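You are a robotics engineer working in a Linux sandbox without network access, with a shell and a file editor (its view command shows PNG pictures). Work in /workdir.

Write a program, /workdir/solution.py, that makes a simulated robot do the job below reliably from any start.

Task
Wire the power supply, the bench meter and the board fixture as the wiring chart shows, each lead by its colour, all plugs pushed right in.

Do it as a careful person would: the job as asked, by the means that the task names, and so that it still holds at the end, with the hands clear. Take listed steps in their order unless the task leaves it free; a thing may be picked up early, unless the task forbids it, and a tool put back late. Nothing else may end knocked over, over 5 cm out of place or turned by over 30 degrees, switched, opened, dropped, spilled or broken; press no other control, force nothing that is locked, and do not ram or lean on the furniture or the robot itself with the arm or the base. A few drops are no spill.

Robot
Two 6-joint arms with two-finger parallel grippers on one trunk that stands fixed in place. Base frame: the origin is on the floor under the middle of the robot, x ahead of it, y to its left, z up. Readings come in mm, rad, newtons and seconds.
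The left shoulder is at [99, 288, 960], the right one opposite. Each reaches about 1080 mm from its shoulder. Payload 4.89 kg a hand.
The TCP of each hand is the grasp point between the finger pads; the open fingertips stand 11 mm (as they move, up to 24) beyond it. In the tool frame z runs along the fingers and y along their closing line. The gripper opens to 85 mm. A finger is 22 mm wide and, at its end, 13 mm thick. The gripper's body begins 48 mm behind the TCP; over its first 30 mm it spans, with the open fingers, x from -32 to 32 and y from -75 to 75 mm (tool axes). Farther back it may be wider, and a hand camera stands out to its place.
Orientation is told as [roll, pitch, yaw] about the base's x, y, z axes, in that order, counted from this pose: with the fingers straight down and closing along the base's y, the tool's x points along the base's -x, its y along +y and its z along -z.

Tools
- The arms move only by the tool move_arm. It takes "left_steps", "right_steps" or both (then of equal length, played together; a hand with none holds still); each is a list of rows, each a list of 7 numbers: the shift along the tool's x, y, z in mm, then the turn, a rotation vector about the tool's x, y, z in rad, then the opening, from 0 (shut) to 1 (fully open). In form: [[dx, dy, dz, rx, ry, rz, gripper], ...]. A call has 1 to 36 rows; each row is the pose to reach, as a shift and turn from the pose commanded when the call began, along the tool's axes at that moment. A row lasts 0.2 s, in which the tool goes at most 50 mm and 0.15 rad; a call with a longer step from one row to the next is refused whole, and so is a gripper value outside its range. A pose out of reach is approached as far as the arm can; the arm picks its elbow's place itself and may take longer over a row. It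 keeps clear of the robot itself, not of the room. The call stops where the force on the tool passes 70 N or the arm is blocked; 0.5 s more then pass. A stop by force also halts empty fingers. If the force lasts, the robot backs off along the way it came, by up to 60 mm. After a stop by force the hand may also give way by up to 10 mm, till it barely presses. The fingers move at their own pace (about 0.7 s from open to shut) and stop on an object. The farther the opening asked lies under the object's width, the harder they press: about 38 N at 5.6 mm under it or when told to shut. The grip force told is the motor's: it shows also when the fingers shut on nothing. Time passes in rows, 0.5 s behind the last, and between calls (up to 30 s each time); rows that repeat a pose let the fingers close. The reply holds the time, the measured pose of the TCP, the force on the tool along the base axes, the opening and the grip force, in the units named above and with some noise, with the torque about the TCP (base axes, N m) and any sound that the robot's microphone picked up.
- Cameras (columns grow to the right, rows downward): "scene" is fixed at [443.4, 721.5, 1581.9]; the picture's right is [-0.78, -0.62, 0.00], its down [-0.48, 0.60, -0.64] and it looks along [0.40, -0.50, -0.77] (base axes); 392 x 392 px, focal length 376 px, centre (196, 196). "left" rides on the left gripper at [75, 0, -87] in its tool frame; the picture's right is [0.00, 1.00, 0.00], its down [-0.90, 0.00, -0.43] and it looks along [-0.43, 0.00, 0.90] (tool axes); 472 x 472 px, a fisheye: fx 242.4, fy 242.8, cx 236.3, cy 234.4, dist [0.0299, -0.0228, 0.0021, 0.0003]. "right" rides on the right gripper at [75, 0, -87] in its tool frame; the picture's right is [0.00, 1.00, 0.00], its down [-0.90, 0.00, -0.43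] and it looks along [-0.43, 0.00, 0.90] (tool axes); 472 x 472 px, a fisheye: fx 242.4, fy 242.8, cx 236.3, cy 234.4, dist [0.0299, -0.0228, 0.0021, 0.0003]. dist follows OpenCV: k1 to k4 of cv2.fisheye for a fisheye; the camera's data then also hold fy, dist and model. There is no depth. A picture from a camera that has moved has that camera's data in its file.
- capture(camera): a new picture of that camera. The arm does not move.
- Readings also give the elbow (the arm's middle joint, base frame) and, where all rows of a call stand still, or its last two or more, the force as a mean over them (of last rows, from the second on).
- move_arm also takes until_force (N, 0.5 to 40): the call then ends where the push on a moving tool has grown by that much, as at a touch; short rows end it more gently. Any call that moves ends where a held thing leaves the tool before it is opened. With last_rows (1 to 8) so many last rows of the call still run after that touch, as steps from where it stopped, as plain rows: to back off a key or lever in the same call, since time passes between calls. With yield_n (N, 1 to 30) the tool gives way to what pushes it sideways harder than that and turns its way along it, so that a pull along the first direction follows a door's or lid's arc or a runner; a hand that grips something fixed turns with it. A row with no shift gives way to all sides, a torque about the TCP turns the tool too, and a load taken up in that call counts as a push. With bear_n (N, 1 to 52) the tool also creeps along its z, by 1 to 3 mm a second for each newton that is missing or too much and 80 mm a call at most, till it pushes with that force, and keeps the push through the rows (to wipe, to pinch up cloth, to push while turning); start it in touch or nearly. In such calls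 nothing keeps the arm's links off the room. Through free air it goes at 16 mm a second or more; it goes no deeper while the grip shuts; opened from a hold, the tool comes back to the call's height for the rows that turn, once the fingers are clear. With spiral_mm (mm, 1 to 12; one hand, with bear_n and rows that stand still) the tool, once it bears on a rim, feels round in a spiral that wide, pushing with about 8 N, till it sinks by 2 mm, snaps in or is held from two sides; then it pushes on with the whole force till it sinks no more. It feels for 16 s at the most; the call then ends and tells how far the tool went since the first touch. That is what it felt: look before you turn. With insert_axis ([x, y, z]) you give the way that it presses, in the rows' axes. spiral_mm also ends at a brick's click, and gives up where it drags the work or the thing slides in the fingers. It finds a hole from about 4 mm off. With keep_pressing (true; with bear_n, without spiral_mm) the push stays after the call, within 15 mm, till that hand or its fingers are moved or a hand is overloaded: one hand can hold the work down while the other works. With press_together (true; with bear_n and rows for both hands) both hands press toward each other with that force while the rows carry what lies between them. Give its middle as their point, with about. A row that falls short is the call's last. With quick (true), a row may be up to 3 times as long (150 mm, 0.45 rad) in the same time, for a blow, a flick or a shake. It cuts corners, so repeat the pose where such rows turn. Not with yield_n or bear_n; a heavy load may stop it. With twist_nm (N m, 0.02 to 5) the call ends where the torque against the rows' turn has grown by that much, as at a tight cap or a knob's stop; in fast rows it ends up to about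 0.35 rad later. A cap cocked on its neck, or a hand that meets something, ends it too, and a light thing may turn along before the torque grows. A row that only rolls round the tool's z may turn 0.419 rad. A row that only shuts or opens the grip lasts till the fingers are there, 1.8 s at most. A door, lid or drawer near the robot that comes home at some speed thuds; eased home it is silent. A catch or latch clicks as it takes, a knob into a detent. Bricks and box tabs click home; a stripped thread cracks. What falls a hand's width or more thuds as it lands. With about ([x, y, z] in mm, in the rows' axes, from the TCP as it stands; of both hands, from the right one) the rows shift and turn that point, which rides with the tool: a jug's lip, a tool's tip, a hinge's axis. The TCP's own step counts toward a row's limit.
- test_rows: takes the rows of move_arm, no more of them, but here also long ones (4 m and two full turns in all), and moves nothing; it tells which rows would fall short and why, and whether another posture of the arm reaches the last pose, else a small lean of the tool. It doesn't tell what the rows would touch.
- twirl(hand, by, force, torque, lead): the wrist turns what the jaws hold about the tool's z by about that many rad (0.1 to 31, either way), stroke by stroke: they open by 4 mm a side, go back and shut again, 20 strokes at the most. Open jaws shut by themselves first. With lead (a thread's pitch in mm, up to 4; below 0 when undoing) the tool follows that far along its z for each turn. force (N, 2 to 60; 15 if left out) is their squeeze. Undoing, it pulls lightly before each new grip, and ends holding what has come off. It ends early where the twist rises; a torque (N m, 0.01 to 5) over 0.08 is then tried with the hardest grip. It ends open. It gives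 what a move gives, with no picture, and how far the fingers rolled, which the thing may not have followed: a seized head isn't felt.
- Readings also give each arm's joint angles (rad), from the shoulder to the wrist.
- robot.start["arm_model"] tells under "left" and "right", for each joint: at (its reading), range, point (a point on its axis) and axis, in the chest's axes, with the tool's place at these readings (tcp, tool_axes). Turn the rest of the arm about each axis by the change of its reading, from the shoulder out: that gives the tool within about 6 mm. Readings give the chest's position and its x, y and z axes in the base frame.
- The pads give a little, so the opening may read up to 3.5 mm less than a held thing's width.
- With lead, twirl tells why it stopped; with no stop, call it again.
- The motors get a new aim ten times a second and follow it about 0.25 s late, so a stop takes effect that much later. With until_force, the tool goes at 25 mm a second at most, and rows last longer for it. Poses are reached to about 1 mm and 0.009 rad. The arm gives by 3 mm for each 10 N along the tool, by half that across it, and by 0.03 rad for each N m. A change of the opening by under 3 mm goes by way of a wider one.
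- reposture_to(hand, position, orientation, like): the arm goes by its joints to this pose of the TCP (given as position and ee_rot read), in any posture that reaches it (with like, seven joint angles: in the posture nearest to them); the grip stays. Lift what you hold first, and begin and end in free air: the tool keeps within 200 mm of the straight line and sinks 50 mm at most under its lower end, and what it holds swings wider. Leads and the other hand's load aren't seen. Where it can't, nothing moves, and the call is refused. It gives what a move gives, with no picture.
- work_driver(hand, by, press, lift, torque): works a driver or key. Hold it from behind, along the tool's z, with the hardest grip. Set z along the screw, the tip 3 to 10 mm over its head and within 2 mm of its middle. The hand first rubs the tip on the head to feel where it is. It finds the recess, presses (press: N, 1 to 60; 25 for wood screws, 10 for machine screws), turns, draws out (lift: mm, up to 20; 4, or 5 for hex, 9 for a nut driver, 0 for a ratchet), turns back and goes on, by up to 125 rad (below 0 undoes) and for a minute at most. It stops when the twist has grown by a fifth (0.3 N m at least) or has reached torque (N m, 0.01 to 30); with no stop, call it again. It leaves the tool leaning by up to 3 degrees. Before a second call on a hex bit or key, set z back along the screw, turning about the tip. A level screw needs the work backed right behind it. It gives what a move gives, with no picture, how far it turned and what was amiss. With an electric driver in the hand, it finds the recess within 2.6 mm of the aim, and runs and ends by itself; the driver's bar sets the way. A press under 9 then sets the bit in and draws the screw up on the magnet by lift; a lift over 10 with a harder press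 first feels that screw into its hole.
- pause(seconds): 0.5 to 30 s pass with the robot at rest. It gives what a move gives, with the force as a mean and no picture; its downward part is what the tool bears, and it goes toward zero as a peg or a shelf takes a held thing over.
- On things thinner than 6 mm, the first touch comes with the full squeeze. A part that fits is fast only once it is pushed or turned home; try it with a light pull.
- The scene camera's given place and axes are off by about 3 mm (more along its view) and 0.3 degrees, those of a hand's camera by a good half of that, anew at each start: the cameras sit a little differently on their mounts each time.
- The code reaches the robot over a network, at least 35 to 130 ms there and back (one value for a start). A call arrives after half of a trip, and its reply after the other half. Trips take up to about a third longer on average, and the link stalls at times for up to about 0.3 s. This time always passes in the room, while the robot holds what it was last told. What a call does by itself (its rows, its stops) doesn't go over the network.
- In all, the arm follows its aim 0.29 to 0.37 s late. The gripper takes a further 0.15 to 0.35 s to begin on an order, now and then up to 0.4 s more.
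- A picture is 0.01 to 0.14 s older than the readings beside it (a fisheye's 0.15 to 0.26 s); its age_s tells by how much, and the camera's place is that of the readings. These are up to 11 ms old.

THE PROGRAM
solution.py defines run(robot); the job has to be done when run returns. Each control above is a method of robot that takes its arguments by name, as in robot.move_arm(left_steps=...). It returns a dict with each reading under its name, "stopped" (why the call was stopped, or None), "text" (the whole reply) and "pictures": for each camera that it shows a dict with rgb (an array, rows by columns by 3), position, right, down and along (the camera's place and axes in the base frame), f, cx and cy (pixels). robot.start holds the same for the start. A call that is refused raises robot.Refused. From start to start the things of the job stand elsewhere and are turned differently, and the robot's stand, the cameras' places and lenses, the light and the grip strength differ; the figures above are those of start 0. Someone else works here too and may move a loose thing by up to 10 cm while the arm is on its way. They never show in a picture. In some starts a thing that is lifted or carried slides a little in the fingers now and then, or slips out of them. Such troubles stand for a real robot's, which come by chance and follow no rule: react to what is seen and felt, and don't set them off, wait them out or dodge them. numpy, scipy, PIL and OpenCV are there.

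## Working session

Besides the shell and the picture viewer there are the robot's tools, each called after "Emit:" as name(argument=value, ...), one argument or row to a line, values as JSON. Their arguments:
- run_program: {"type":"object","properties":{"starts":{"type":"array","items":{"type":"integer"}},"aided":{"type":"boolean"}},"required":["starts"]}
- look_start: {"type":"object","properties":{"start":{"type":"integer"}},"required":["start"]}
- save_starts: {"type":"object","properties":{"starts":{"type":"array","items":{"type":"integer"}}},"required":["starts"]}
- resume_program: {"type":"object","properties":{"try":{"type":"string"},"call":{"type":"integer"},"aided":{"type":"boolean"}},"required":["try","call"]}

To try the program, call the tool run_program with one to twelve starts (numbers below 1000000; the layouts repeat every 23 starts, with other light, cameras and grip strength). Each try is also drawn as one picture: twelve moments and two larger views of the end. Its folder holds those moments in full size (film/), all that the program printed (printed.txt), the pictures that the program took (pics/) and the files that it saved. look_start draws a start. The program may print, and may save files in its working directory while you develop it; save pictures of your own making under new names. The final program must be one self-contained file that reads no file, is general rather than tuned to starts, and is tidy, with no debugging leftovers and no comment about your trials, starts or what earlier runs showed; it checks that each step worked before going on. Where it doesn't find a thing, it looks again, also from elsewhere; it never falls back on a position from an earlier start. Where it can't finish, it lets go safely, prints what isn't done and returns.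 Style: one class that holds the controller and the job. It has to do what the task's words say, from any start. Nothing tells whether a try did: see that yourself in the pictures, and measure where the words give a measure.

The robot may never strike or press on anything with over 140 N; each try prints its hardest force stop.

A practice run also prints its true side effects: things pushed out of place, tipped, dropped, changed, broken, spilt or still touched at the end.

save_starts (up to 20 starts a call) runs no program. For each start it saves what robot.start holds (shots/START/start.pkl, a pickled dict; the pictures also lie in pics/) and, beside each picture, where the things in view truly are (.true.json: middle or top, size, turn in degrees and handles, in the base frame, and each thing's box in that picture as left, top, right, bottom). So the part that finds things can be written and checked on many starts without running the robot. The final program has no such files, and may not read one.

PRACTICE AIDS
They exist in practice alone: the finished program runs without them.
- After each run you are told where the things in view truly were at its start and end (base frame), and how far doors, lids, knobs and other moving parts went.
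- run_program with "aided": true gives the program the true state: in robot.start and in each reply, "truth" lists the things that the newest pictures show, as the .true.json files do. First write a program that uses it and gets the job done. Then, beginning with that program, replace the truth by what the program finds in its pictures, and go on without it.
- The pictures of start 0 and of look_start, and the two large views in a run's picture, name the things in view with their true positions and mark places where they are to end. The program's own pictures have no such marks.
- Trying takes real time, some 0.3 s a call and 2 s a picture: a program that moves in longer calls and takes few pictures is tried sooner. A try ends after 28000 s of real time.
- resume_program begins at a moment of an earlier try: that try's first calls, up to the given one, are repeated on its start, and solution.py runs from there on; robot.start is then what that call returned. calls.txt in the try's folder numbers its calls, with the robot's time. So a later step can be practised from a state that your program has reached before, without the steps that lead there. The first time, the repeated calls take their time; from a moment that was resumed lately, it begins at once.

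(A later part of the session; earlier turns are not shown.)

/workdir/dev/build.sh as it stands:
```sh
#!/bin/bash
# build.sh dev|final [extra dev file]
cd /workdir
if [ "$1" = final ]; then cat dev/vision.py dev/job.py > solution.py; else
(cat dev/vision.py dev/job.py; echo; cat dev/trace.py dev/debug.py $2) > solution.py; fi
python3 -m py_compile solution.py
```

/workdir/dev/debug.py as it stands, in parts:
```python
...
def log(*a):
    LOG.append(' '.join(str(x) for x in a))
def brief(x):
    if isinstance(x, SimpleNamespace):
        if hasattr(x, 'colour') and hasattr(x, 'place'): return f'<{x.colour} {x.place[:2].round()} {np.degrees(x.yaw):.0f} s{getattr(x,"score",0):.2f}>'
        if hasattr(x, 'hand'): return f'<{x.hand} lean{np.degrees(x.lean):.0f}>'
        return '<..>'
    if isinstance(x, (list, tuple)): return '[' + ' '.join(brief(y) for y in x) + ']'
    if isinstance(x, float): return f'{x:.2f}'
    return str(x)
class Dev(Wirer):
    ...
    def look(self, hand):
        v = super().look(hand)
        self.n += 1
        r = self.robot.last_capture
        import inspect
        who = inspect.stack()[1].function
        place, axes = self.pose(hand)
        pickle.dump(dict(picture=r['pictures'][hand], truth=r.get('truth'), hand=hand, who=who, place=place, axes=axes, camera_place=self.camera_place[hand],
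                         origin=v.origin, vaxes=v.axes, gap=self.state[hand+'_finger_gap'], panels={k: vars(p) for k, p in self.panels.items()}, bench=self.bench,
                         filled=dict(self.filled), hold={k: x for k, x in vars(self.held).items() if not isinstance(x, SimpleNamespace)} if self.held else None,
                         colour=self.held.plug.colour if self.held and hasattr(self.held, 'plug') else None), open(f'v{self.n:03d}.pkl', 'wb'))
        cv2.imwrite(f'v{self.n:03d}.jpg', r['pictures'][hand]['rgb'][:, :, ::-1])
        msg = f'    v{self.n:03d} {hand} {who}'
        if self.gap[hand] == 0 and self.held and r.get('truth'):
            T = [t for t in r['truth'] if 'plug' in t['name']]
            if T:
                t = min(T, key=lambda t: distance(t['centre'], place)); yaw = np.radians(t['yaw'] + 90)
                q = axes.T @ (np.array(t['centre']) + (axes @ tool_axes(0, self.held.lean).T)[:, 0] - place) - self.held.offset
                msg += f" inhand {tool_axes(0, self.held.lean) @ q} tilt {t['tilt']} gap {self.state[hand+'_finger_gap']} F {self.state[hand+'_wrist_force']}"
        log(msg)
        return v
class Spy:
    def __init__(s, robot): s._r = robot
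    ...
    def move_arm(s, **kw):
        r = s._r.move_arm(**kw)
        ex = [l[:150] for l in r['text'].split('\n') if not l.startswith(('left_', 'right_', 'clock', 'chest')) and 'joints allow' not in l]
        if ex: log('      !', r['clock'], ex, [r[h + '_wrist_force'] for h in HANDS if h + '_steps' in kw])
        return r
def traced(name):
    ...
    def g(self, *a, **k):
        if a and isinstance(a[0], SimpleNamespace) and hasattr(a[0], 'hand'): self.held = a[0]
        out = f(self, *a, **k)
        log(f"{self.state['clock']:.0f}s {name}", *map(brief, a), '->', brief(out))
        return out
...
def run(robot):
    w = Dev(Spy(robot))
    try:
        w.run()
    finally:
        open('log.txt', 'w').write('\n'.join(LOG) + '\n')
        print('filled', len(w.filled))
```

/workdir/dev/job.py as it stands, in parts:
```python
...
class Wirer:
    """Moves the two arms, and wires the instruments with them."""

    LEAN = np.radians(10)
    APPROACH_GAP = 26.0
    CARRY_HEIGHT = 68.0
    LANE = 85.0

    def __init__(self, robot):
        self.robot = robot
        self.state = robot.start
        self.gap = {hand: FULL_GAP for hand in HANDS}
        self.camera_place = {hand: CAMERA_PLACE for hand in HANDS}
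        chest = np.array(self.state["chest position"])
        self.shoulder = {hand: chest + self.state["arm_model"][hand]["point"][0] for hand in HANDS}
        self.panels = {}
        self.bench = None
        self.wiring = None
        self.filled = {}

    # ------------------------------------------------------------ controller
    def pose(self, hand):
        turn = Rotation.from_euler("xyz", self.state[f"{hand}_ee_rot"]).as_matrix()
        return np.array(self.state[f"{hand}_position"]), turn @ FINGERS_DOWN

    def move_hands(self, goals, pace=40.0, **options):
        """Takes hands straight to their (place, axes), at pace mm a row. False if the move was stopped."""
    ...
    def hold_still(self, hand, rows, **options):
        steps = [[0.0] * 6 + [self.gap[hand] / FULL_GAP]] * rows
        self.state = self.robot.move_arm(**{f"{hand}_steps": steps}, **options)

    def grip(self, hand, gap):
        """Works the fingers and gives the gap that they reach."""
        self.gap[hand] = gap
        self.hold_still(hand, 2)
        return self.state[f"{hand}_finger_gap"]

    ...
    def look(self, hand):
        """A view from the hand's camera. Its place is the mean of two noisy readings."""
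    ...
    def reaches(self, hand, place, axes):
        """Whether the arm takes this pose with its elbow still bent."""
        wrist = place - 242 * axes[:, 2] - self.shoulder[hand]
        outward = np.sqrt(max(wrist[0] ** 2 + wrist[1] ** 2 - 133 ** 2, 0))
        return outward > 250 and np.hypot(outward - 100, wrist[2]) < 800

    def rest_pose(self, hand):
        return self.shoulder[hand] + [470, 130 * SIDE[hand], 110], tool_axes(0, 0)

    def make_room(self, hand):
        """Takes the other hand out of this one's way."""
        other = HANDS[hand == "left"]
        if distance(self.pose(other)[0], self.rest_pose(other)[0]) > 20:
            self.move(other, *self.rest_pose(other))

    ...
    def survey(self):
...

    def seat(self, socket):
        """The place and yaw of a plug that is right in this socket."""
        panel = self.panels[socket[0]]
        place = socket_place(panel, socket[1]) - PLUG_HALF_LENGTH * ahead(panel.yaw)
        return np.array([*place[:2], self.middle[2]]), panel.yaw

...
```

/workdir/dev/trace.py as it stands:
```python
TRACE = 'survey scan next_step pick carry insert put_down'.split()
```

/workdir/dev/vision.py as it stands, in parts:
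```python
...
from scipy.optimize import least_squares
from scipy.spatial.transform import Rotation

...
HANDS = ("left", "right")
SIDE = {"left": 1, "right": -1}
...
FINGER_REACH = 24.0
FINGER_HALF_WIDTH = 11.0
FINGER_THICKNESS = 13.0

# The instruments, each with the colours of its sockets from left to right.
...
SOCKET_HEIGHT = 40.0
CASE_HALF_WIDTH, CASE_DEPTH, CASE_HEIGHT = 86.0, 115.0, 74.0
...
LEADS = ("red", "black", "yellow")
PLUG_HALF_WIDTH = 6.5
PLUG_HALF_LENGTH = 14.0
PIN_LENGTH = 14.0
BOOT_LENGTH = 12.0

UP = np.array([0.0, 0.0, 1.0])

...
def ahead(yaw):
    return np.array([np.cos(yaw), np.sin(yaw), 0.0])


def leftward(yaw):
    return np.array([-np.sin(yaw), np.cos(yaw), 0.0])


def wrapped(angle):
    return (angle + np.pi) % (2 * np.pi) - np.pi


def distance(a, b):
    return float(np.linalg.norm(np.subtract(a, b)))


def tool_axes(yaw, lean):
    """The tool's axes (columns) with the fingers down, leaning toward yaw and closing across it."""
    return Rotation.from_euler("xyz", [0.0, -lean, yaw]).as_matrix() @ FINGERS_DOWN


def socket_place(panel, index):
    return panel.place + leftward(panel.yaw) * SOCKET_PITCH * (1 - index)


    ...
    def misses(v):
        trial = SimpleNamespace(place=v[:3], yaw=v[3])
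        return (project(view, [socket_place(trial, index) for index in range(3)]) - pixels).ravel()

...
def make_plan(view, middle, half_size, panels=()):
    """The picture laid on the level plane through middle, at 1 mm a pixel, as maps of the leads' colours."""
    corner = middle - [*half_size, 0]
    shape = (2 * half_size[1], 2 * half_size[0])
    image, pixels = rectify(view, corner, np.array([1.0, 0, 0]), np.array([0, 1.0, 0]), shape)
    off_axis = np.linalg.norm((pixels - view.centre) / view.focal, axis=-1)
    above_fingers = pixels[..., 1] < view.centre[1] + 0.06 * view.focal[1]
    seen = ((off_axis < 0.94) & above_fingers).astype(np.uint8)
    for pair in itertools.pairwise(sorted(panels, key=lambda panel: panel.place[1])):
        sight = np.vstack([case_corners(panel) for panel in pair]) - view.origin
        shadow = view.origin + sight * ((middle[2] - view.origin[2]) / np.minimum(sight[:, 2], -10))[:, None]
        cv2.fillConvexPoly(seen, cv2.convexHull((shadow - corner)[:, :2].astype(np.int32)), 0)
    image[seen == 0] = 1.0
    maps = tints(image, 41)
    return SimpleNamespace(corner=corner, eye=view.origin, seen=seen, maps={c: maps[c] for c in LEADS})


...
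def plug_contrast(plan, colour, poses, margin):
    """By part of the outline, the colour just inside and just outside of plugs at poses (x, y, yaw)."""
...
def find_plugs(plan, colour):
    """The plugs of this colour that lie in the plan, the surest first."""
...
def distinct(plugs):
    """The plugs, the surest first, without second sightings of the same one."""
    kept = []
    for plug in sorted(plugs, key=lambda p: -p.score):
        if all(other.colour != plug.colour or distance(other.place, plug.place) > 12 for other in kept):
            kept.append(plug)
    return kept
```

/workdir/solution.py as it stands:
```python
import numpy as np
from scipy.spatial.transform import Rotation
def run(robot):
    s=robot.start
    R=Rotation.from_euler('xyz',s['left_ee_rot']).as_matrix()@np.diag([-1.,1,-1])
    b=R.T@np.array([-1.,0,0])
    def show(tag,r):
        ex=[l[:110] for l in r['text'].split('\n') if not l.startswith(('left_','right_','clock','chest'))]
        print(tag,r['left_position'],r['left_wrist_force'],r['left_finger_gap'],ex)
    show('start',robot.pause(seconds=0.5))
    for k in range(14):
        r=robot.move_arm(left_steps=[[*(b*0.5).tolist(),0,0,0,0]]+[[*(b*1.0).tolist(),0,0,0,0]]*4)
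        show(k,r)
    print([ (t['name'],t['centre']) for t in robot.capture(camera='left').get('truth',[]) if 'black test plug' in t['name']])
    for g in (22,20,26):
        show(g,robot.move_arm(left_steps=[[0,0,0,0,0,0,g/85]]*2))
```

Emit:
resume_program(
  try="008_start0",
  call=56,
  aided=true,
)

```text
start 0: the program ran to its end; ended at 112 s after 19 calls; force stops 0; side effects: none; picture: runs/009_start0/film.png
truly, at the start (base frame, mm): yellow test lead middle [675.0, 468.0, 743.0]; yellow test plug middle [793.0, 554.0, 746.0], turned -90.0 degrees; yellow test plug middle [794.0, 384.0, 746.0], turned -90.0 degrees; black test lead middle [638.0, 263.0, 743.0]; black test plug middle [756.0, 348.0, 746.0], turned -90.0 degrees; black test plug middle [755.0, 178.0, 746.0], turned -90.0 degrees; red test lead middle [695.0, -36.0, 743.0]; red test plug middle [798.0, 67.0, 746.0], turned -81.0 degrees; red test plug middle [826.0, -100.0, 746.0], turned -81.0 degrees
truly, at the end (base frame, mm): yellow test lead middle [675.0, 468.0, 743.0]; yellow test plug middle [793.0, 554.0, 746.0], turned -90.0 degrees; yellow test plug middle [794.0, 384.0, 746.0], turned -90.0 degrees; black test lead middle [708.0, 176.0, 743.0]; black test plug middle [758.0, 344.0, 746.0], turned -51.0 degrees; black test plug middle [858.0, 86.0, 746.0], turned -90.0 degrees; red test lead middle [695.0, -36.0, 743.0]; red test plug middle [798.0, 67.0, 746.0], turned -81.0 degrees; red test plug middle [826.0, -100.0, 746.0], turned -81.0 degrees; wiring chart middle [1169.0, 215.0, 873.0], turned -91.0 degrees
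start [866.6, 83.7, 804.3] [-2.5, 0.0, 2.5] 12.7 []
0 [866.6, 83.7, 804.2] [-1.2, 0.9, 2.6] 12.7 ["left joints allow a turn about the tool's z of: [3.316, -2.793]"]
1 [866.5, 83.7, 804.1] [4.3, 0.0, 1.2] 12.7 ["left joints allow a turn about the tool's z of: [3.316, -2.793]"]
2 [866.5, 83.7, 804.1] [7.7, 1.0, -0.3] 12.7 ["left joints allow a turn about the tool's z of: [3.316, -2.793]"]
3 [867.0, 83.6, 801.8] [11.1, -0.5, -1.1] 12.7 ["left joints allow a turn about the tool's z of: [3.316, -2.793]"]
4 [864.5, 84.7, 803.2] [11.0, -0.7, -0.6] 12.7 ["left joints allow a turn about the tool's z of: [3.316, -2.793]"]
5 [864.2, 83.6, 803.7] [10.1, -0.5, -2.7] 12.7 ["left joints allow a turn about the tool's z of: [3.316, -2.793]"]
6 [863.5, 85.0, 803.7] [9.4, -0.4, 0.8] 12.7 ["left joints allow a turn about the tool's z of: [3.316, -2.793]"]
7 [860.8, 83.8, 803.4] [3.8, 1.6, 2.6] 12.7 ["left joints allow a turn about the tool's z of: [3.316, -2.793]"]
8 [858.2, 83.8, 802.9] [2.4, -0.1, 1.7] 12.7 ["left joints allow a turn about the tool's z of: [3.316, -2.793]"]
9 [858.3, 84.2, 803.8] [2.7, 0.0, 2.5] 12.7 ["left joints allow a turn about the tool's z of: [3.316, -2.793]"]
10 [856.4, 83.7, 804.8] [1.0, 2.1, 2.9] 12.7 ["left joints allow a turn about the tool's z of: [3.316, -2.793]", 'heard: pop']
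11 [854.3, 83.6, 803.0] [-0.7, 1.5, 2.6] 12.7 ["left joints allow a turn about the tool's z of: [3.316, -2.793]"]
12 [855.0, 84.6, 803.8] [-0.8, -0.2, 0.1] 12.7 ["left joints allow a turn about the tool's z of: [3.316, -2.793]"]
13 [855.1, 84.6, 803.9] [-0.2, -0.4, 0.8] 12.7 ["left joints allow a turn about the tool's z of: [3.316, -2.793]"]
[('black test plug', [758.0, 344.0, 746.0]), ('black test plug', [859.0, 84.0, 780.0])]
22 [855.1, 84.5, 803.9] [-0.3, 0.3, -0.4] 22.2 ["left joints allow a turn about the tool's z of: [3.316, -2.793]"]
20 [855.1, 84.5, 803.9] [0.0, 0.4, -0.4] 20.0 ["left joints allow a turn about the tool's z of: [3.316, -2.793]"]
26 [855.1, 84.5, 803.9] [-0.6, -0.6, -0.6] 26.1 ["left joints allow a turn about the tool's z of: [3.316, -2.793]"]
```

```bash
cd /workdir; python3 - <<'E'
s=open('dev/vision.py').read()
s=s.replace('''FINGER_THICKNESS = 13.0
''','''# By height over the fingertips: half the hand's depth, and how far it stands out on each side of the gap.
HAND_PROFILE = np.array([(0, 11, 13), (30, 12, 15), (45, 15, 28), (55, 20, 28), (72, 20, 36), (80, 34, 40)])
''')
s=s.replace('''BOOT_LENGTH = 12.0
''','''BOOT_LENGTH = 12.0
CABLE_LENGTH = 400.0
''')
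s=s.replace("from scipy.spatial.transform import Rotation","from scipy.spatial import KDTree\nfrom scipy.spatial.transform import Rotation")
s=s.replace('''    return SimpleNamespace(corner=corner, eye=view.origin, seen=seen, maps={c: maps[c] for c in LEADS})
''','''    points = {colour: corner + np.argwhere(cv2.GaussianBlur(maps[colour], (0, 0), 1) > 0.55) @ [[0, 1, 0], [1, 0, 0]]
              for colour in LEADS}
    return SimpleNamespace(corner=corner, eye=view.origin, seen=seen, maps=maps, points=points)
''')
s+='''

def plug_stickout(plan, colour, seat, yaw):
    """How far the plug in a socket stands out from its seat, or None where there is no plug."""
    outs = np.arange(-3, PIN_LENGTH + 2, 0.5)
    poses = np.array([[*(seat - out * ahead(yaw) + aside * leftward(yaw))[:2], yaw]
                      for out in outs for aside in np.arange(-2, 2.1, 0.5)])
    steps = {name: inside - outside for name, (inside, outside) in plug_contrast(plan, colour, poses, 1.2).items()}
    scores = (2 * steps["back"] + steps["boot"] + steps["left"] + steps["right"]) / 5
    best = scores.argmax()
    return float((seat[:2] - poses[best, :2]) @ ahead(yaw)[:2]) if scores[best] > 0.25 else None


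def trace_cable(plan, plug):
    """The first stretch of a plug's cable, as places with the yaw that leads along it to the plug."""
    points = plan.points[plug.colour]
    place, yaw = plug.place - (PLUG_HALF_LENGTH + BOOT_LENGTH) * ahead(plug.yaw), plug.yaw
    trail = []
    for _ in range(11):
        place = place - 8 * ahead(yaw)
        near = points[np.linalg.norm(points - place, axis=1) < 6]
        if len(near) > 12:
            aside = (near.mean(0) - place) @ leftward(yaw)
            place, yaw = place + aside * leftward(yaw), yaw - 0.8 * np.arctan(aside / 8)
            trail.append(SimpleNamespace(place=place, yaw=yaw))
    return trail


def clutter_at(plan, colour, place, yaw, gap):
    """The area of the things that open fingers would come down on here, or catch besides their own lead."""
    area = 0
    for other, points in plan.points.items():
        along, aside = np.abs((points - place) @ ahead(yaw)), np.abs((points - place) @ leftward(yaw))
        covered = (along < FINGER_HALF_WIDTH + 4) & (aside < gap / 2 + HAND_PROFILE[0, 2] + 2)
        area += np.count_nonzero(covered & ((aside > gap / 2 - 1) | (other != colour)))
    return area
'''
open('dev/vision.py','w').write(s)

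j=open('dev/job.py').read()
head=j[:j.index('    def seat(self, socket):')]
head=head.replace('''    LEAN = np.radians(10)
    APPROACH_GAP = 26.0
    CARRY_HEIGHT = 68.0
    LANE = 85.0
''','''    LEANS = np.radians([10, 20])
    MOST_YAW = np.radians(100)
    APPROACH_GAP = 22.0
    CARRY_HEIGHT = 55.0
    TRAVEL_HEIGHT = 150.0
    LANE = 100.0  # how far before the instruments a plug is carried
    SPAN = 360.0  # how far a plug can be taken from the other one of its lead without dragging it
    MOST_MOVES = 36
''')
head=head.replace('''        self.bench = None
        self.wiring = None
        self.filled = {}
''','''        self.middle, self.yaw, self.bench = None, 0.0, None
        self.wiring = None
        self.order = []
        self.filled = {}
        self.loose = {colour: [] for colour in LEADS}
        self.cables = {}
        self.misses = []
        self.cleared = []
''')
tail='''    def spot(self, depth, aside, height=PLUG_HALF_WIDTH):
        """The place that far before the instruments, to the left of their middle and over the bench."""
        return self.middle - depth * ahead(self.yaw) + aside * leftward(self.yaw) + (height - SOCKET_HEIGHT) * UP

    def depth(self, place):
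        return (self.middle - place) @ ahead(self.yaw)

    def aside(self, place):
        return (place - self.middle) @ leftward(self.yaw)

    def seat(self, socket):
        """The place of a plug that is right in this socket."""
        place = socket_place(self.panels[socket[0]], socket[1])
        return self.spot(self.depth(place) + PLUG_HALF_LENGTH, self.aside(place), SOCKET_HEIGHT)

    def open_sockets(self, colour):
        return sorted((socket for socket in self.wiring[colour] if socket not in self.filled),
                      key=lambda socket: self.aside(self.seat(socket)))

    def plan_of(self, view, middle, half_size):
        return make_plan(view, np.array([*middle[:2], self.bench + PLUG_HALF_WIDTH]), half_size, self.panels.values())

    def loose_plugs(self, plan, colour):
        """The plugs of this colour in the plan, without those that stick in sockets."""
        sights = [self.seat(socket) - plan.eye for socket in self.wiring[colour] if socket in self.filled]
        images = [plan.eye + sight * (plan.corner[2] - plan.eye[2]) / sight[2] for sight in sights]
        return [plug for plug in find_plugs(plan, colour) if all(distance(plug.place, at) > 25 for at in images)]

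    def misses_at(self, plug):
        return sum(miss.colour == plug.colour and distance(miss.place, plug.place) < 20 for miss in self.misses)

    def scan(self):
        """Finds the loose plugs and the cables, looking from further places while a plug is missing."""
        def trust(plug):
            return plug.score - 0.2 * self.misses_at(plug)

        wanted = [colour for colour in self.order if self.open_sockets(colour)]
        plugs = []
        for depth, aside in ((80, 200), (170, 150), (60, 370), (170, 330)):
            self.move_hands({hand: (self.spot(depth, aside * SIDE[hand], 250), tool_axes(self.yaw, 0.05))
                             for hand in HANDS})
            plans = []
            for hand in HANDS:
                view = self.look(hand)
                plans.append(self.plan_of(view, view.origin + [40, 40 * SIDE[hand], 0], (230, 320)))
            if not plugs:
                self.cables = {colour: np.vstack([plan.points[colour] for plan in plans]) for colour in LEADS}
            plugs = distinct(plugs + [plug for plan in plans for colour in wanted
                                      for plug in self.loose_plugs(plan, colour)])
            for colour in LEADS:
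                best = sorted((plug for plug in plugs if plug.colour == colour), key=trust, reverse=True)
                self.loose[colour] = best[:len(self.open_sockets(colour))]
            if sum(trust(plug) > 0.55 for plug in self.loose[wanted[0]]) == len(self.open_sockets(wanted[0])):
                return

    # ------------------------------------------------------------ planning

    def other_end(self, plug):
        """The place of the other plug of this one's lead, or None."""
        ends = [self.seat(socket) for socket in self.wiring[plug.colour] if socket in self.filled]
        ends += [other.place for other in self.loose[plug.colour] if other is not plug]
        return ends[0] if ends else None

    def arch_distance(self, places, colours):
        """How far plugs at these places lie outside the arches that these leads make once they are wired."""
        distances = np.full(np.shape(places)[:-1], np.inf)
        for colour in colours:
            right, left = sorted(self.aside(self.seat(socket)) for socket in self.wiring[colour])
            reach = 65 + (CABLE_LENGTH - (left - right)) / 2
            beside = np.abs(self.aside(places) - (left + right) / 2) - (left - right) / 2
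            distances = np.minimum(distances, np.maximum(beside, self.depth(places) - reach))
        return distances

    def free_spots(self, plug, aim):
        """Places to lay the plug down, the best first: near aim, and clear of cables now and later."""
        spots = np.array([self.spot(depth, aside) for depth in range(105, 211, 15) for aside in range(-440, 441, 10)])
        costs = np.linalg.norm(spots - aim, axis=1)
        earlier = self.order[:self.order.index(plug.colour)]
        costs += 5 * np.maximum(45 - self.arch_distance(spots, earlier), 0)
        cables = [points for colour, points in self.cables.items() if colour != plug.colour]
        end = self.other_end(plug)
        if end is not None:
            own = self.cables[plug.colour]
            cables.append(own[np.linalg.norm(own - end, axis=1) < np.linalg.norm(own - plug.place, axis=1)])
            costs += 4 * np.maximum(np.linalg.norm(spots - end, axis=1) - self.SPAN, 0)
            costs += 150 * ((self.aside(spots) > self.aside(end)) != (self.aside(plug.place) > self.aside(end)))
        room, _ = KDTree(np.vstack(cables)).query(spots[:, None] + np.outer([-25, 0, 15], ahead(self.yaw)))
        costs += 8 * np.maximum(38 - room.min(1), 0)
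        return spots[costs.argsort()]

    def next_move(self):
        """The plug to take next, where it is to go, and the socket there if it is to be plugged in."""
        unwired = [colour for colour in self.order if self.open_sockets(colour)]
        for index, colour in enumerate(unwired):
            plugs = sorted(self.loose[colour], key=lambda plug: -abs(self.aside(plug.place)))
            for plug in plugs:
                if self.arch_distance(plug.place, unwired[:index]) < 28 and self.cleared.count(colour) < 3:
                    self.cleared.append(colour)
                    side = np.sign(self.aside(plugs[0].place))
                    return plug, self.spot(self.depth(plug.place), side * 290), None

        colour = next((colour for colour in unwired if self.loose[colour]), None)
        if colour is None:
            return None
        plugs = sorted(self.loose[colour], key=lambda plug: self.aside(plug.place))
        sockets = self.open_sockets(colour)
        if len(plugs) == 1:
            socket = min(sockets, key=lambda socket: distance(self.seat(socket), plugs[0].place))
            return plugs[0], self.seat(socket), socket

        moves = [(plug, self.seat(socket), socket) for plug, socket in zip(plugs, sockets)]
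        trailing, leading = sorted(moves, key=lambda move: distance(move[1], self.other_end(move[0])))
        if distance(leading[1], trailing[0].place) < self.SPAN:
            return leading
        side = np.sign(self.aside(leading[1]) - self.aside(trailing[1]))
        halt = self.free_spots(leading[0], self.spot(180, self.aside(trailing[1]) + 45 * side))[0]
        if side * (self.aside(halt) - self.aside(leading[0].place)) > 60:
            return leading[0], halt, None
        return trailing

    def new_hold(self, hand, lean):
        """A grip from above on a lying plug. Its offset is the plug's place in the tool frame."""
        tips = UP * (1.5 + FINGER_HALF_WIDTH * np.sin(lean) - PLUG_HALF_WIDTH) - 2 * ahead(0)
        offset = np.array([0, 0, FINGER_REACH]) - tool_axes(0, lean).T @ tips
        return SimpleNamespace(hand=hand, lean=lean, offset=offset, entry=0, on_cable=False)

    def hand_pose(self, hold, place, yaw):
        """The pose of the hand that puts what it holds at this place and yaw."""
        axes = tool_axes(yaw, hold.lean)
        return place - axes @ hold.offset, axes

    def can_hold(self, hold, place, yaw):
        return self.reaches(hold.hand, *self.hand_pose(hold, place, yaw))

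    def hand_for(self, stations):
        """The hand that can hold a plug at the first of these (place, yaw), and at the others if either can."""
        def merit(hand):
            holds = [self.new_hold(hand, lean) for lean in self.LEANS]
            reached = [[self.can_hold(hold, *station) for station in stations] for hold in holds]
            return max(reached), reached[0], -distance(stations[0][0], self.shoulder[hand])

        return max(HANDS, key=merit)

    def obstacles(self):
        """Points on the instruments' walls, and on and under the plugs that stick in them."""
        walls = [(0, y) for y in np.linspace(-1, 1, 23) * CASE_HALF_WIDTH]
        walls += [(x, side * CASE_HALF_WIDTH) for x in np.linspace(0, CASE_DEPTH, 15) for side in (-1, 1)]
        points = [panel.place + x * ahead(self.yaw) + y * leftward(self.yaw) + (z - SOCKET_HEIGHT) * UP
                  for panel in self.panels.values() for x, y in walls for z in np.linspace(0, CASE_HEIGHT, 8)]
        points += [self.seat(socket) - x * ahead(self.yaw) + y * leftward(self.yaw) + z * UP for socket in self.filled
                   for x in range(-14, 35, 6) for y in (-6, 6) for z in (-35, -20, -6, 6)]
        return np.array(points)

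    def fits(self, obstacles, place, axes):
        """Whether the hand, open for a plug, keeps off the obstacles in this pose."""
        x, y, z = ((obstacles - place) @ axes).T
        depth, width = (np.interp(FINGER_REACH - z, HAND_PROFILE[:, 0], HAND_PROFILE[:, k]) for k in (1, 2))
        return not np.any((np.abs(x) < depth + 3) & (np.abs(y) < self.APPROACH_GAP / 2 + width + 3))

    def choose_hold(self, hand, plug, plan, aim):
        """The best way to take the plug, or None.

        Where a cable lies in the way, the fingers come down before or behind the plug and slide along it, which
        pushes that cable off. Where the plug itself can't be gripped, it is towed by its own cable.
        """
        ways = [(plug.place, plug.yaw, entry, False, 0.6 * abs(entry + 2) + 45 * self.misses_at(plug))
                for entry in (0, -12, 12, -24, 24, -36, 36, -48)]
        ways += [(point.place, wrapped(point.yaw + turn + flip), 0, True, 80 + 2 * index + 20 * abs(turn))
                 for index, point in enumerate(trace_cable(plan, plug)) if index
                 for turn in (0, -0.6, 0.6) for flip in (0, np.pi)]
        obstacles = self.obstacles()
        best, least = None, np.inf
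        for (place, yaw, entry, on_cable, cost), lean in itertools.product(ways, self.LEANS):
            hold = self.new_hold(hand, lean)
            hold.place, hold.yaw, hold.entry, hold.on_cable = place, yaw, entry, on_cable
            landing = place + entry * ahead(yaw)
            cost += 50 * lean + 30 * (not self.can_hold(hold, aim, self.yaw))
            cost += clutter_at(plan, plug.colour, landing - 2 * ahead(yaw), yaw, self.APPROACH_GAP)
            if cost < least and abs(wrapped(yaw - self.yaw)) < self.MOST_YAW and all(
                    self.can_hold(hold, at, yaw) and self.fits(obstacles, *self.hand_pose(hold, at, yaw))
                    for at in (landing, place)):
                best, least = hold, cost
        return best

    # ------------------------------------------------------------ handling

    def look_at_plug(self, hand, plug):
        """Finds the plug anew from straight above. Gives it with the plan round it, or None."""
        hold = self.new_hold(hand, self.LEANS[0])
        for _ in range(3):
            yaw = self.yaw + np.clip(wrapped(plug.yaw - self.yaw), -1.2, 1.2)
            over = [plug.place + forward * ahead(yaw) + 105 * UP for forward in (65, 35, 5, -25)]
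            place = next((at for at in over if self.can_hold(hold, at, yaw)), over[-1])
            self.move(hand, *self.hand_pose(hold, place, yaw))
            plan = self.plan_of(self.look(hand), plug.place, (130, 130))
            found = [other for other in self.loose_plugs(plan, plug.colour) if other.score > 0.45]
            nearest = min(found, key=lambda other: distance(other.place, plug.place) - 60 * other.score, default=None)
            if nearest is None or distance(nearest.place, plug.place) > 40:
                return None
            if distance(nearest.place, plug.place) < 15:
                return nearest, plan
            plug = nearest
        return None

    def holding(self, hold):
        gap = self.state[f"{hold.hand}_finger_gap"]
        return 0.8 < gap < 6 if hold.on_cable else abs(gap - 2 * PLUG_HALF_WIDTH) < 1.3

    def pick(self, hold):
        hand = hold.hand
        place, axes = self.hand_pose(hold, hold.place, hold.yaw)
        landing = place + hold.entry * ahead(hold.yaw)
        self.move(hand, landing + 90 * UP, axes)
        self.move(hand, landing + 45 * UP, axes)
        if not self.move(hand, landing + 6 * UP, axes, 5, until_force=6):
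            return False
        if not self.move(hand, landing, axes, 2, until_force=5):
            lift = np.clip((self.pose(hand)[0] - landing)[2], 0, 4) + 0.5
            place = place + lift * UP
            hold.offset -= axes.T @ UP * lift
        if hold.entry:
            self.move(hand, place, axes, 4, until_force=7)
        self.grip(hand, 0)
        return self.holding(hold)

    def carry(self, hold, place):
        """Draws the plug out from under what may lie on its pin, and takes it along the lane to over place."""
        start = hold.place + 3 * UP
        if hold.entry <= 0 and not hold.on_cable:
            start = start + (hold.entry - 15) * ahead(hold.yaw)
        depth, aside = self.depth(start), self.aside(start)
        stops = [(start, hold.yaw), (self.spot(depth, aside, self.CARRY_HEIGHT), hold.yaw)]
        if depth < self.LANE:
            stops.append((self.spot(self.LANE, aside, self.CARRY_HEIGHT), hold.yaw))
        stops.append((self.spot(max(self.depth(place), self.LANE), self.aside(place), self.CARRY_HEIGHT), self.yaw))
        return all(self.move(hold.hand, *self.hand_pose(hold, at, yaw), 15, until_force=6) and self.holding(hold)
                   for at, yaw in stops)

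    def put_down(self, hold):
        """Lowers what the hand holds till it lies on the bench, and lets go."""
        if self.state[f"{hold.hand}_finger_gap"] > 0.8:
            place, axes = self.pose(hold.hand)
            drop = (place + axes @ hold.offset)[2] - self.bench - PLUG_HALF_WIDTH - 1
            self.move(hold.hand, place - drop * UP, axes, 5, until_force=4)
        self.grip(hold.hand, self.APPROACH_GAP)

    def rise(self, hand):
        place, axes = self.pose(hand)
        self.move(hand, place + 40 * UP - 5 * axes[:, 2], axes, 15)
        self.move(hand, self.spot(self.depth(place) + 15, self.aside(place), self.TRAVEL_HEIGHT), axes)

    def push(self, hold, socket, spiral):
        """Feels for the hole and presses the plug in. True once it has snapped in or has got to its seat."""
        axis = self.pose(hold.hand)[1].T @ ahead(self.yaw)
        self.hold_still(hold.hand, 3, bear_n=25, spiral_mm=spiral, insert_axis=axis.tolist())
        place, axes = self.pose(hold.hand)
        return "snap" in self.state["text"] or self.depth(place + axes @ hold.offset) < self.depth(self.seat(socket)) + 2

    def insert(self, hold, socket):
        """Puts the plug into the socket. Where that fails, the plug is taken back to the lane."""
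        def before(gap):
            return self.hand_pose(hold, self.seat(socket) - (PIN_LENGTH + gap) * ahead(self.yaw), self.yaw)

        for spiral in (5, 9):
            if not self.move(hold.hand, *before(25), 8, until_force=6) or not self.holding(hold):
                break
            self.move(hold.hand, *before(5), 4, until_force=5)
            if self.holding(hold) and self.push(hold, socket, spiral):
                return True
            self.move(hold.hand, *before(25), 5)
        self.move(hold.hand, *before(self.LANE - PIN_LENGTH - PLUG_HALF_LENGTH), 15, until_force=6)
        return False

    def stickout(self, hold, socket, colour):
        """Looks at the socket, twice if need be: how far its plug stands out, or None."""
        seat = self.seat(socket)
        for up in (60, 80):
            self.move(hold.hand, *self.hand_pose(hold, seat + up * UP, self.yaw))
            out = plug_stickout(make_plan(self.look(hold.hand), seat, (80, 60)), colour, seat, self.yaw)
            if out is not None:
                return out
        return None

    def secure(self, hold, socket, colour):
        """Sees whether the socket's plug is right in, and presses it home where it stands out."""
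        self.filled.pop(socket, None)
        out = self.stickout(hold, socket, colour)
        for _ in range(2):
            if out is None or out < 2.5:
                break
            self.move(hold.hand, *self.hand_pose(hold, self.seat(socket) - out * ahead(self.yaw), self.yaw), 5,
                      until_force=6)
            self.grip(hold.hand, 0)
            if self.holding(hold):
                self.push(hold, socket, 1)
            self.grip(hold.hand, self.APPROACH_GAP)
            out = self.stickout(hold, socket, colour)
        if out is not None:
            self.filled[socket] = out

    # ------------------------------------------------------------ the job

    def move_plug(self, plug, aim, socket):
        """Takes the plug to its socket or, without one or out of its reach, to a free spot near aim."""
        yaw = self.yaw + np.clip(wrapped(plug.yaw - self.yaw), -self.MOST_YAW, self.MOST_YAW)
        hand = self.hand_for([(plug.place, yaw), (aim, self.yaw)])
        self.gap[hand] = self.APPROACH_GAP
        self.make_room(hand)
        sighting = self.look_at_plug(hand, plug)
        hold = sighting and self.choose_hold(hand, *sighting, aim)
        if not hold:
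            self.misses.append(plug)
            return
        if not self.pick(hold):
            self.misses.append(plug)
            self.grip(hand, self.APPROACH_GAP)
        elif socket and not hold.on_cable and self.can_hold(hold, aim, self.yaw):
            if self.carry(hold, aim) and self.insert(hold, socket):
                self.grip(hand, self.APPROACH_GAP)
                self.secure(hold, socket, plug.colour)
            else:
                self.put_down(hold)
        else:
            if hold.on_cable:
                aim = self.spot(200, self.aside(hold.place) + np.copysign(70, self.aside(hold.place) - self.aside(plug.place)))
            elif socket:
                aim = self.spot(170, self.aside(aim))
            self.carry(hold, next(spot for spot in self.free_spots(plug, aim) if self.can_hold(hold, spot, self.yaw)))
            self.put_down(hold)
        self.rise(hand)

    def check_all(self):
        """Looks at every socket again, as a later lead may have pulled on an earlier one."""
        sockets = {socket: colour for colour in LEADS for socket in self.wiring[colour]}
        for socket in sorted(sockets, key=lambda socket: self.aside(self.seat(socket))):
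            seat = self.seat(socket)
            hand = self.hand_for([(seat, self.yaw)])
            self.gap[hand] = self.APPROACH_GAP
            self.make_room(hand)
            holds = [self.new_hold(hand, lean) for lean in self.LEANS]
            self.secure(max(holds, key=lambda hold: self.can_hold(hold, seat, self.yaw)), socket, sockets[socket])
        return not any(self.open_sockets(colour) for colour in LEADS)

    def wire(self):
        self.order = sorted(LEADS, key=lambda colour: -distance(*map(self.seat, self.wiring[colour])))
        for _ in range(self.MOST_MOVES):
            if not any(self.open_sockets(colour) for colour in LEADS) and self.check_all():
                return
            self.scan()
            move = self.next_move()
            if not move:
                return
            self.move_plug(*move)

    def run(self):
        if not self.survey():
            print("Not done: the instruments or the chart were not found.")
            return
        self.wire()
        self.move_hands({hand: self.rest_pose(hand) for hand in HANDS})


def run(robot):
    Wirer(robot).run()
'''
open('dev/job.py','w').write(head+tail)

d=open('dev/debug.py').read()
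d=d.replace("""return f'<{x.hand} lean{np.degrees(x.lean):.0f}>'""","""return f'<{x.hand} lean{np.degrees(x.lean):.0f} e{x.entry}{" CABLE" if x.on_cable else ""}>'""")
d=d.replace("colour=self.held.plug.colour if self.held and hasattr(self.held, 'plug') else None","colour=None, loose=self.loose, wiring=self.wiring, middle=self.middle, yaw=self.yaw")
d=d.replace("    if isinstance(x, float): return","    if isinstance(x, np.ndarray): return str(x.round())\n    if isinstance(x, dict): return brief(list(x.values()))\n    if isinstance(x, float): return")
d=d.replace("""        log(msg)
        return v
""","""        if 'inhand' in msg or who in ('look_at_plug', 'stickout', 'scan') and hand == 'left' or who != 'scan' and self.order: log(msg)
        return v
    def scan(self):
        super().scan(); log(f"{self.state['clock']:.0f}s scan", brief(self.loose))
    def pick(self, hold):
        ok = super().pick(hold); log(f"{self.state['clock']:.0f}s pick", brief(hold), ok, 'gap', self.state[hold.hand + '_finger_gap']); return ok
    def push(self, hold, socket, spiral):
        if INHAND: self.look(hold.hand)
        ok = super().push(hold, socket, spiral); place, axes = self.pose(hold.hand)
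        log('    push', socket, ok, 'short %.1f' % (self.depth(place + axes @ hold.offset) - self.depth(self.seat(socket))), 'gap', self.state[hold.hand + '_finger_gap']); return ok
""")
d=d.replace("ex = [l[:150] for","ex = [l.replace('the force on the tool changed by as much as was asked', 'FORCE').split(';')[0][:90] for").replace("and 'joints allow' not in l]","and 'joints allow' not in l and 'it sank and' not in l]")
d=d.replace("""log(f"{self.state['clock']:.0f}s {name}", *map(brief, a), '->', brief(out))""","""log(f"{self.state['clock']:.0f}s {name}", '->', brief(out))""")
d=d.replace("print('filled', len(w.filled))","print('filled', brief(w.filled))")
open('dev/debug.py','w').write(d)
open('dev/trace.py','w').write("INHAND = True\nTRACE = 'survey next_move look_at_plug carry insert stickout'.split()\n")
E
dev/build.sh dev; wc -l solution.py
```

```text
1005 solution.py
```

Emit:
run_program(
  starts=[0,1],
  aided=true,
)

```text
start 0: the program ran to its end; ended at 608 s after 323 calls; force stops 0; side effects: none; picture: runs/010_start0/film.png
truly, at the start (base frame, mm): yellow test lead middle [675.0, 468.0, 743.0]; yellow test plug middle [793.0, 554.0, 746.0], turned -90.0 degrees; yellow test plug middle [794.0, 384.0, 746.0], turned -90.0 degrees; black test lead middle [638.0, 263.0, 743.0]; black test plug middle [756.0, 348.0, 746.0], turned -90.0 degrees; black test plug middle [755.0, 178.0, 746.0], turned -90.0 degrees; red test lead middle [695.0, -36.0, 743.0]; red test plug middle [798.0, 67.0, 746.0], turned -81.0 degrees; red test plug middle [826.0, -100.0, 746.0], turned -81.0 degrees
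truly, at the end (base frame, mm): yellow test lead middle [756.0, 119.0, 758.0]; yellow test plug middle [872.0, 195.0, 780.0], turned -90.0 degrees; yellow test plug middle [872.0, 40.0, 780.0], turned -90.0 degrees; black test lead middle [781.0, 239.0, 757.0]; black test plug middle [872.0, 394.0, 780.0], turned -90.0 degrees; black test plug middle [872.0, 85.0, 780.0], turned -90.0 degrees; red test lead middle [759.0, 339.0, 758.0]; red test plug middle [872.0, 440.0, 780.0], turned -90.0 degrees; red test plug middle [872.0, 240.0, 780.0], turned -90.0 degrees
filled [1.00 0.50 1.50 0.50 -0.50 -0.50]

start 1: the program ran to its end; ended at 577 s after 326 calls; force stops 0; side effects: none; picture: runs/010_start1/film.png
truly, at the start (base frame, mm): yellow test lead middle [754.0, 372.0, 743.0]; yellow test plug middle [898.0, 385.0, 746.0], turned -121.0 degrees; yellow test plug middle [812.0, 239.0, 746.0], turned -121.0 degrees; black test lead middle [641.0, -20.0, 743.0]; black test plug middle [785.0, -6.0, 746.0], turned -120.0 degrees; black test plug middle [700.0, -153.0, 746.0], turned -120.0 degrees; red test lead middle [704.0, -309.0, 743.0]; red test plug middle [775.0, -182.0, 746.0], turned -65.0 degrees; red test plug middle [847.0, -336.0, 746.0], turned -65.0 degrees
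truly, at the end (base frame, mm): yellow test lead middle [756.0, -80.0, 758.0]; yellow test plug middle [872.0, -5.0, 780.0], turned -90.0 degrees; yellow test plug middle [872.0, -160.0, 780.0], turned -90.0 degrees; black test lead middle [781.0, 39.0, 757.0]; black test plug middle [872.0, 194.0, 780.0], turned -89.0 degrees; black test plug middle [872.0, -115.0, 780.0], turned -90.0 degrees; red test lead middle [759.0, 138.0, 758.0]; red test plug middle [872.0, 240.0, 780.0], turned -90.0 degrees; red test plug middle [872.0, 40.0, 780.0], turned -90.0 degrees
filled [0.50 -0.50 0.50 0.50 2.50 0.50]
```

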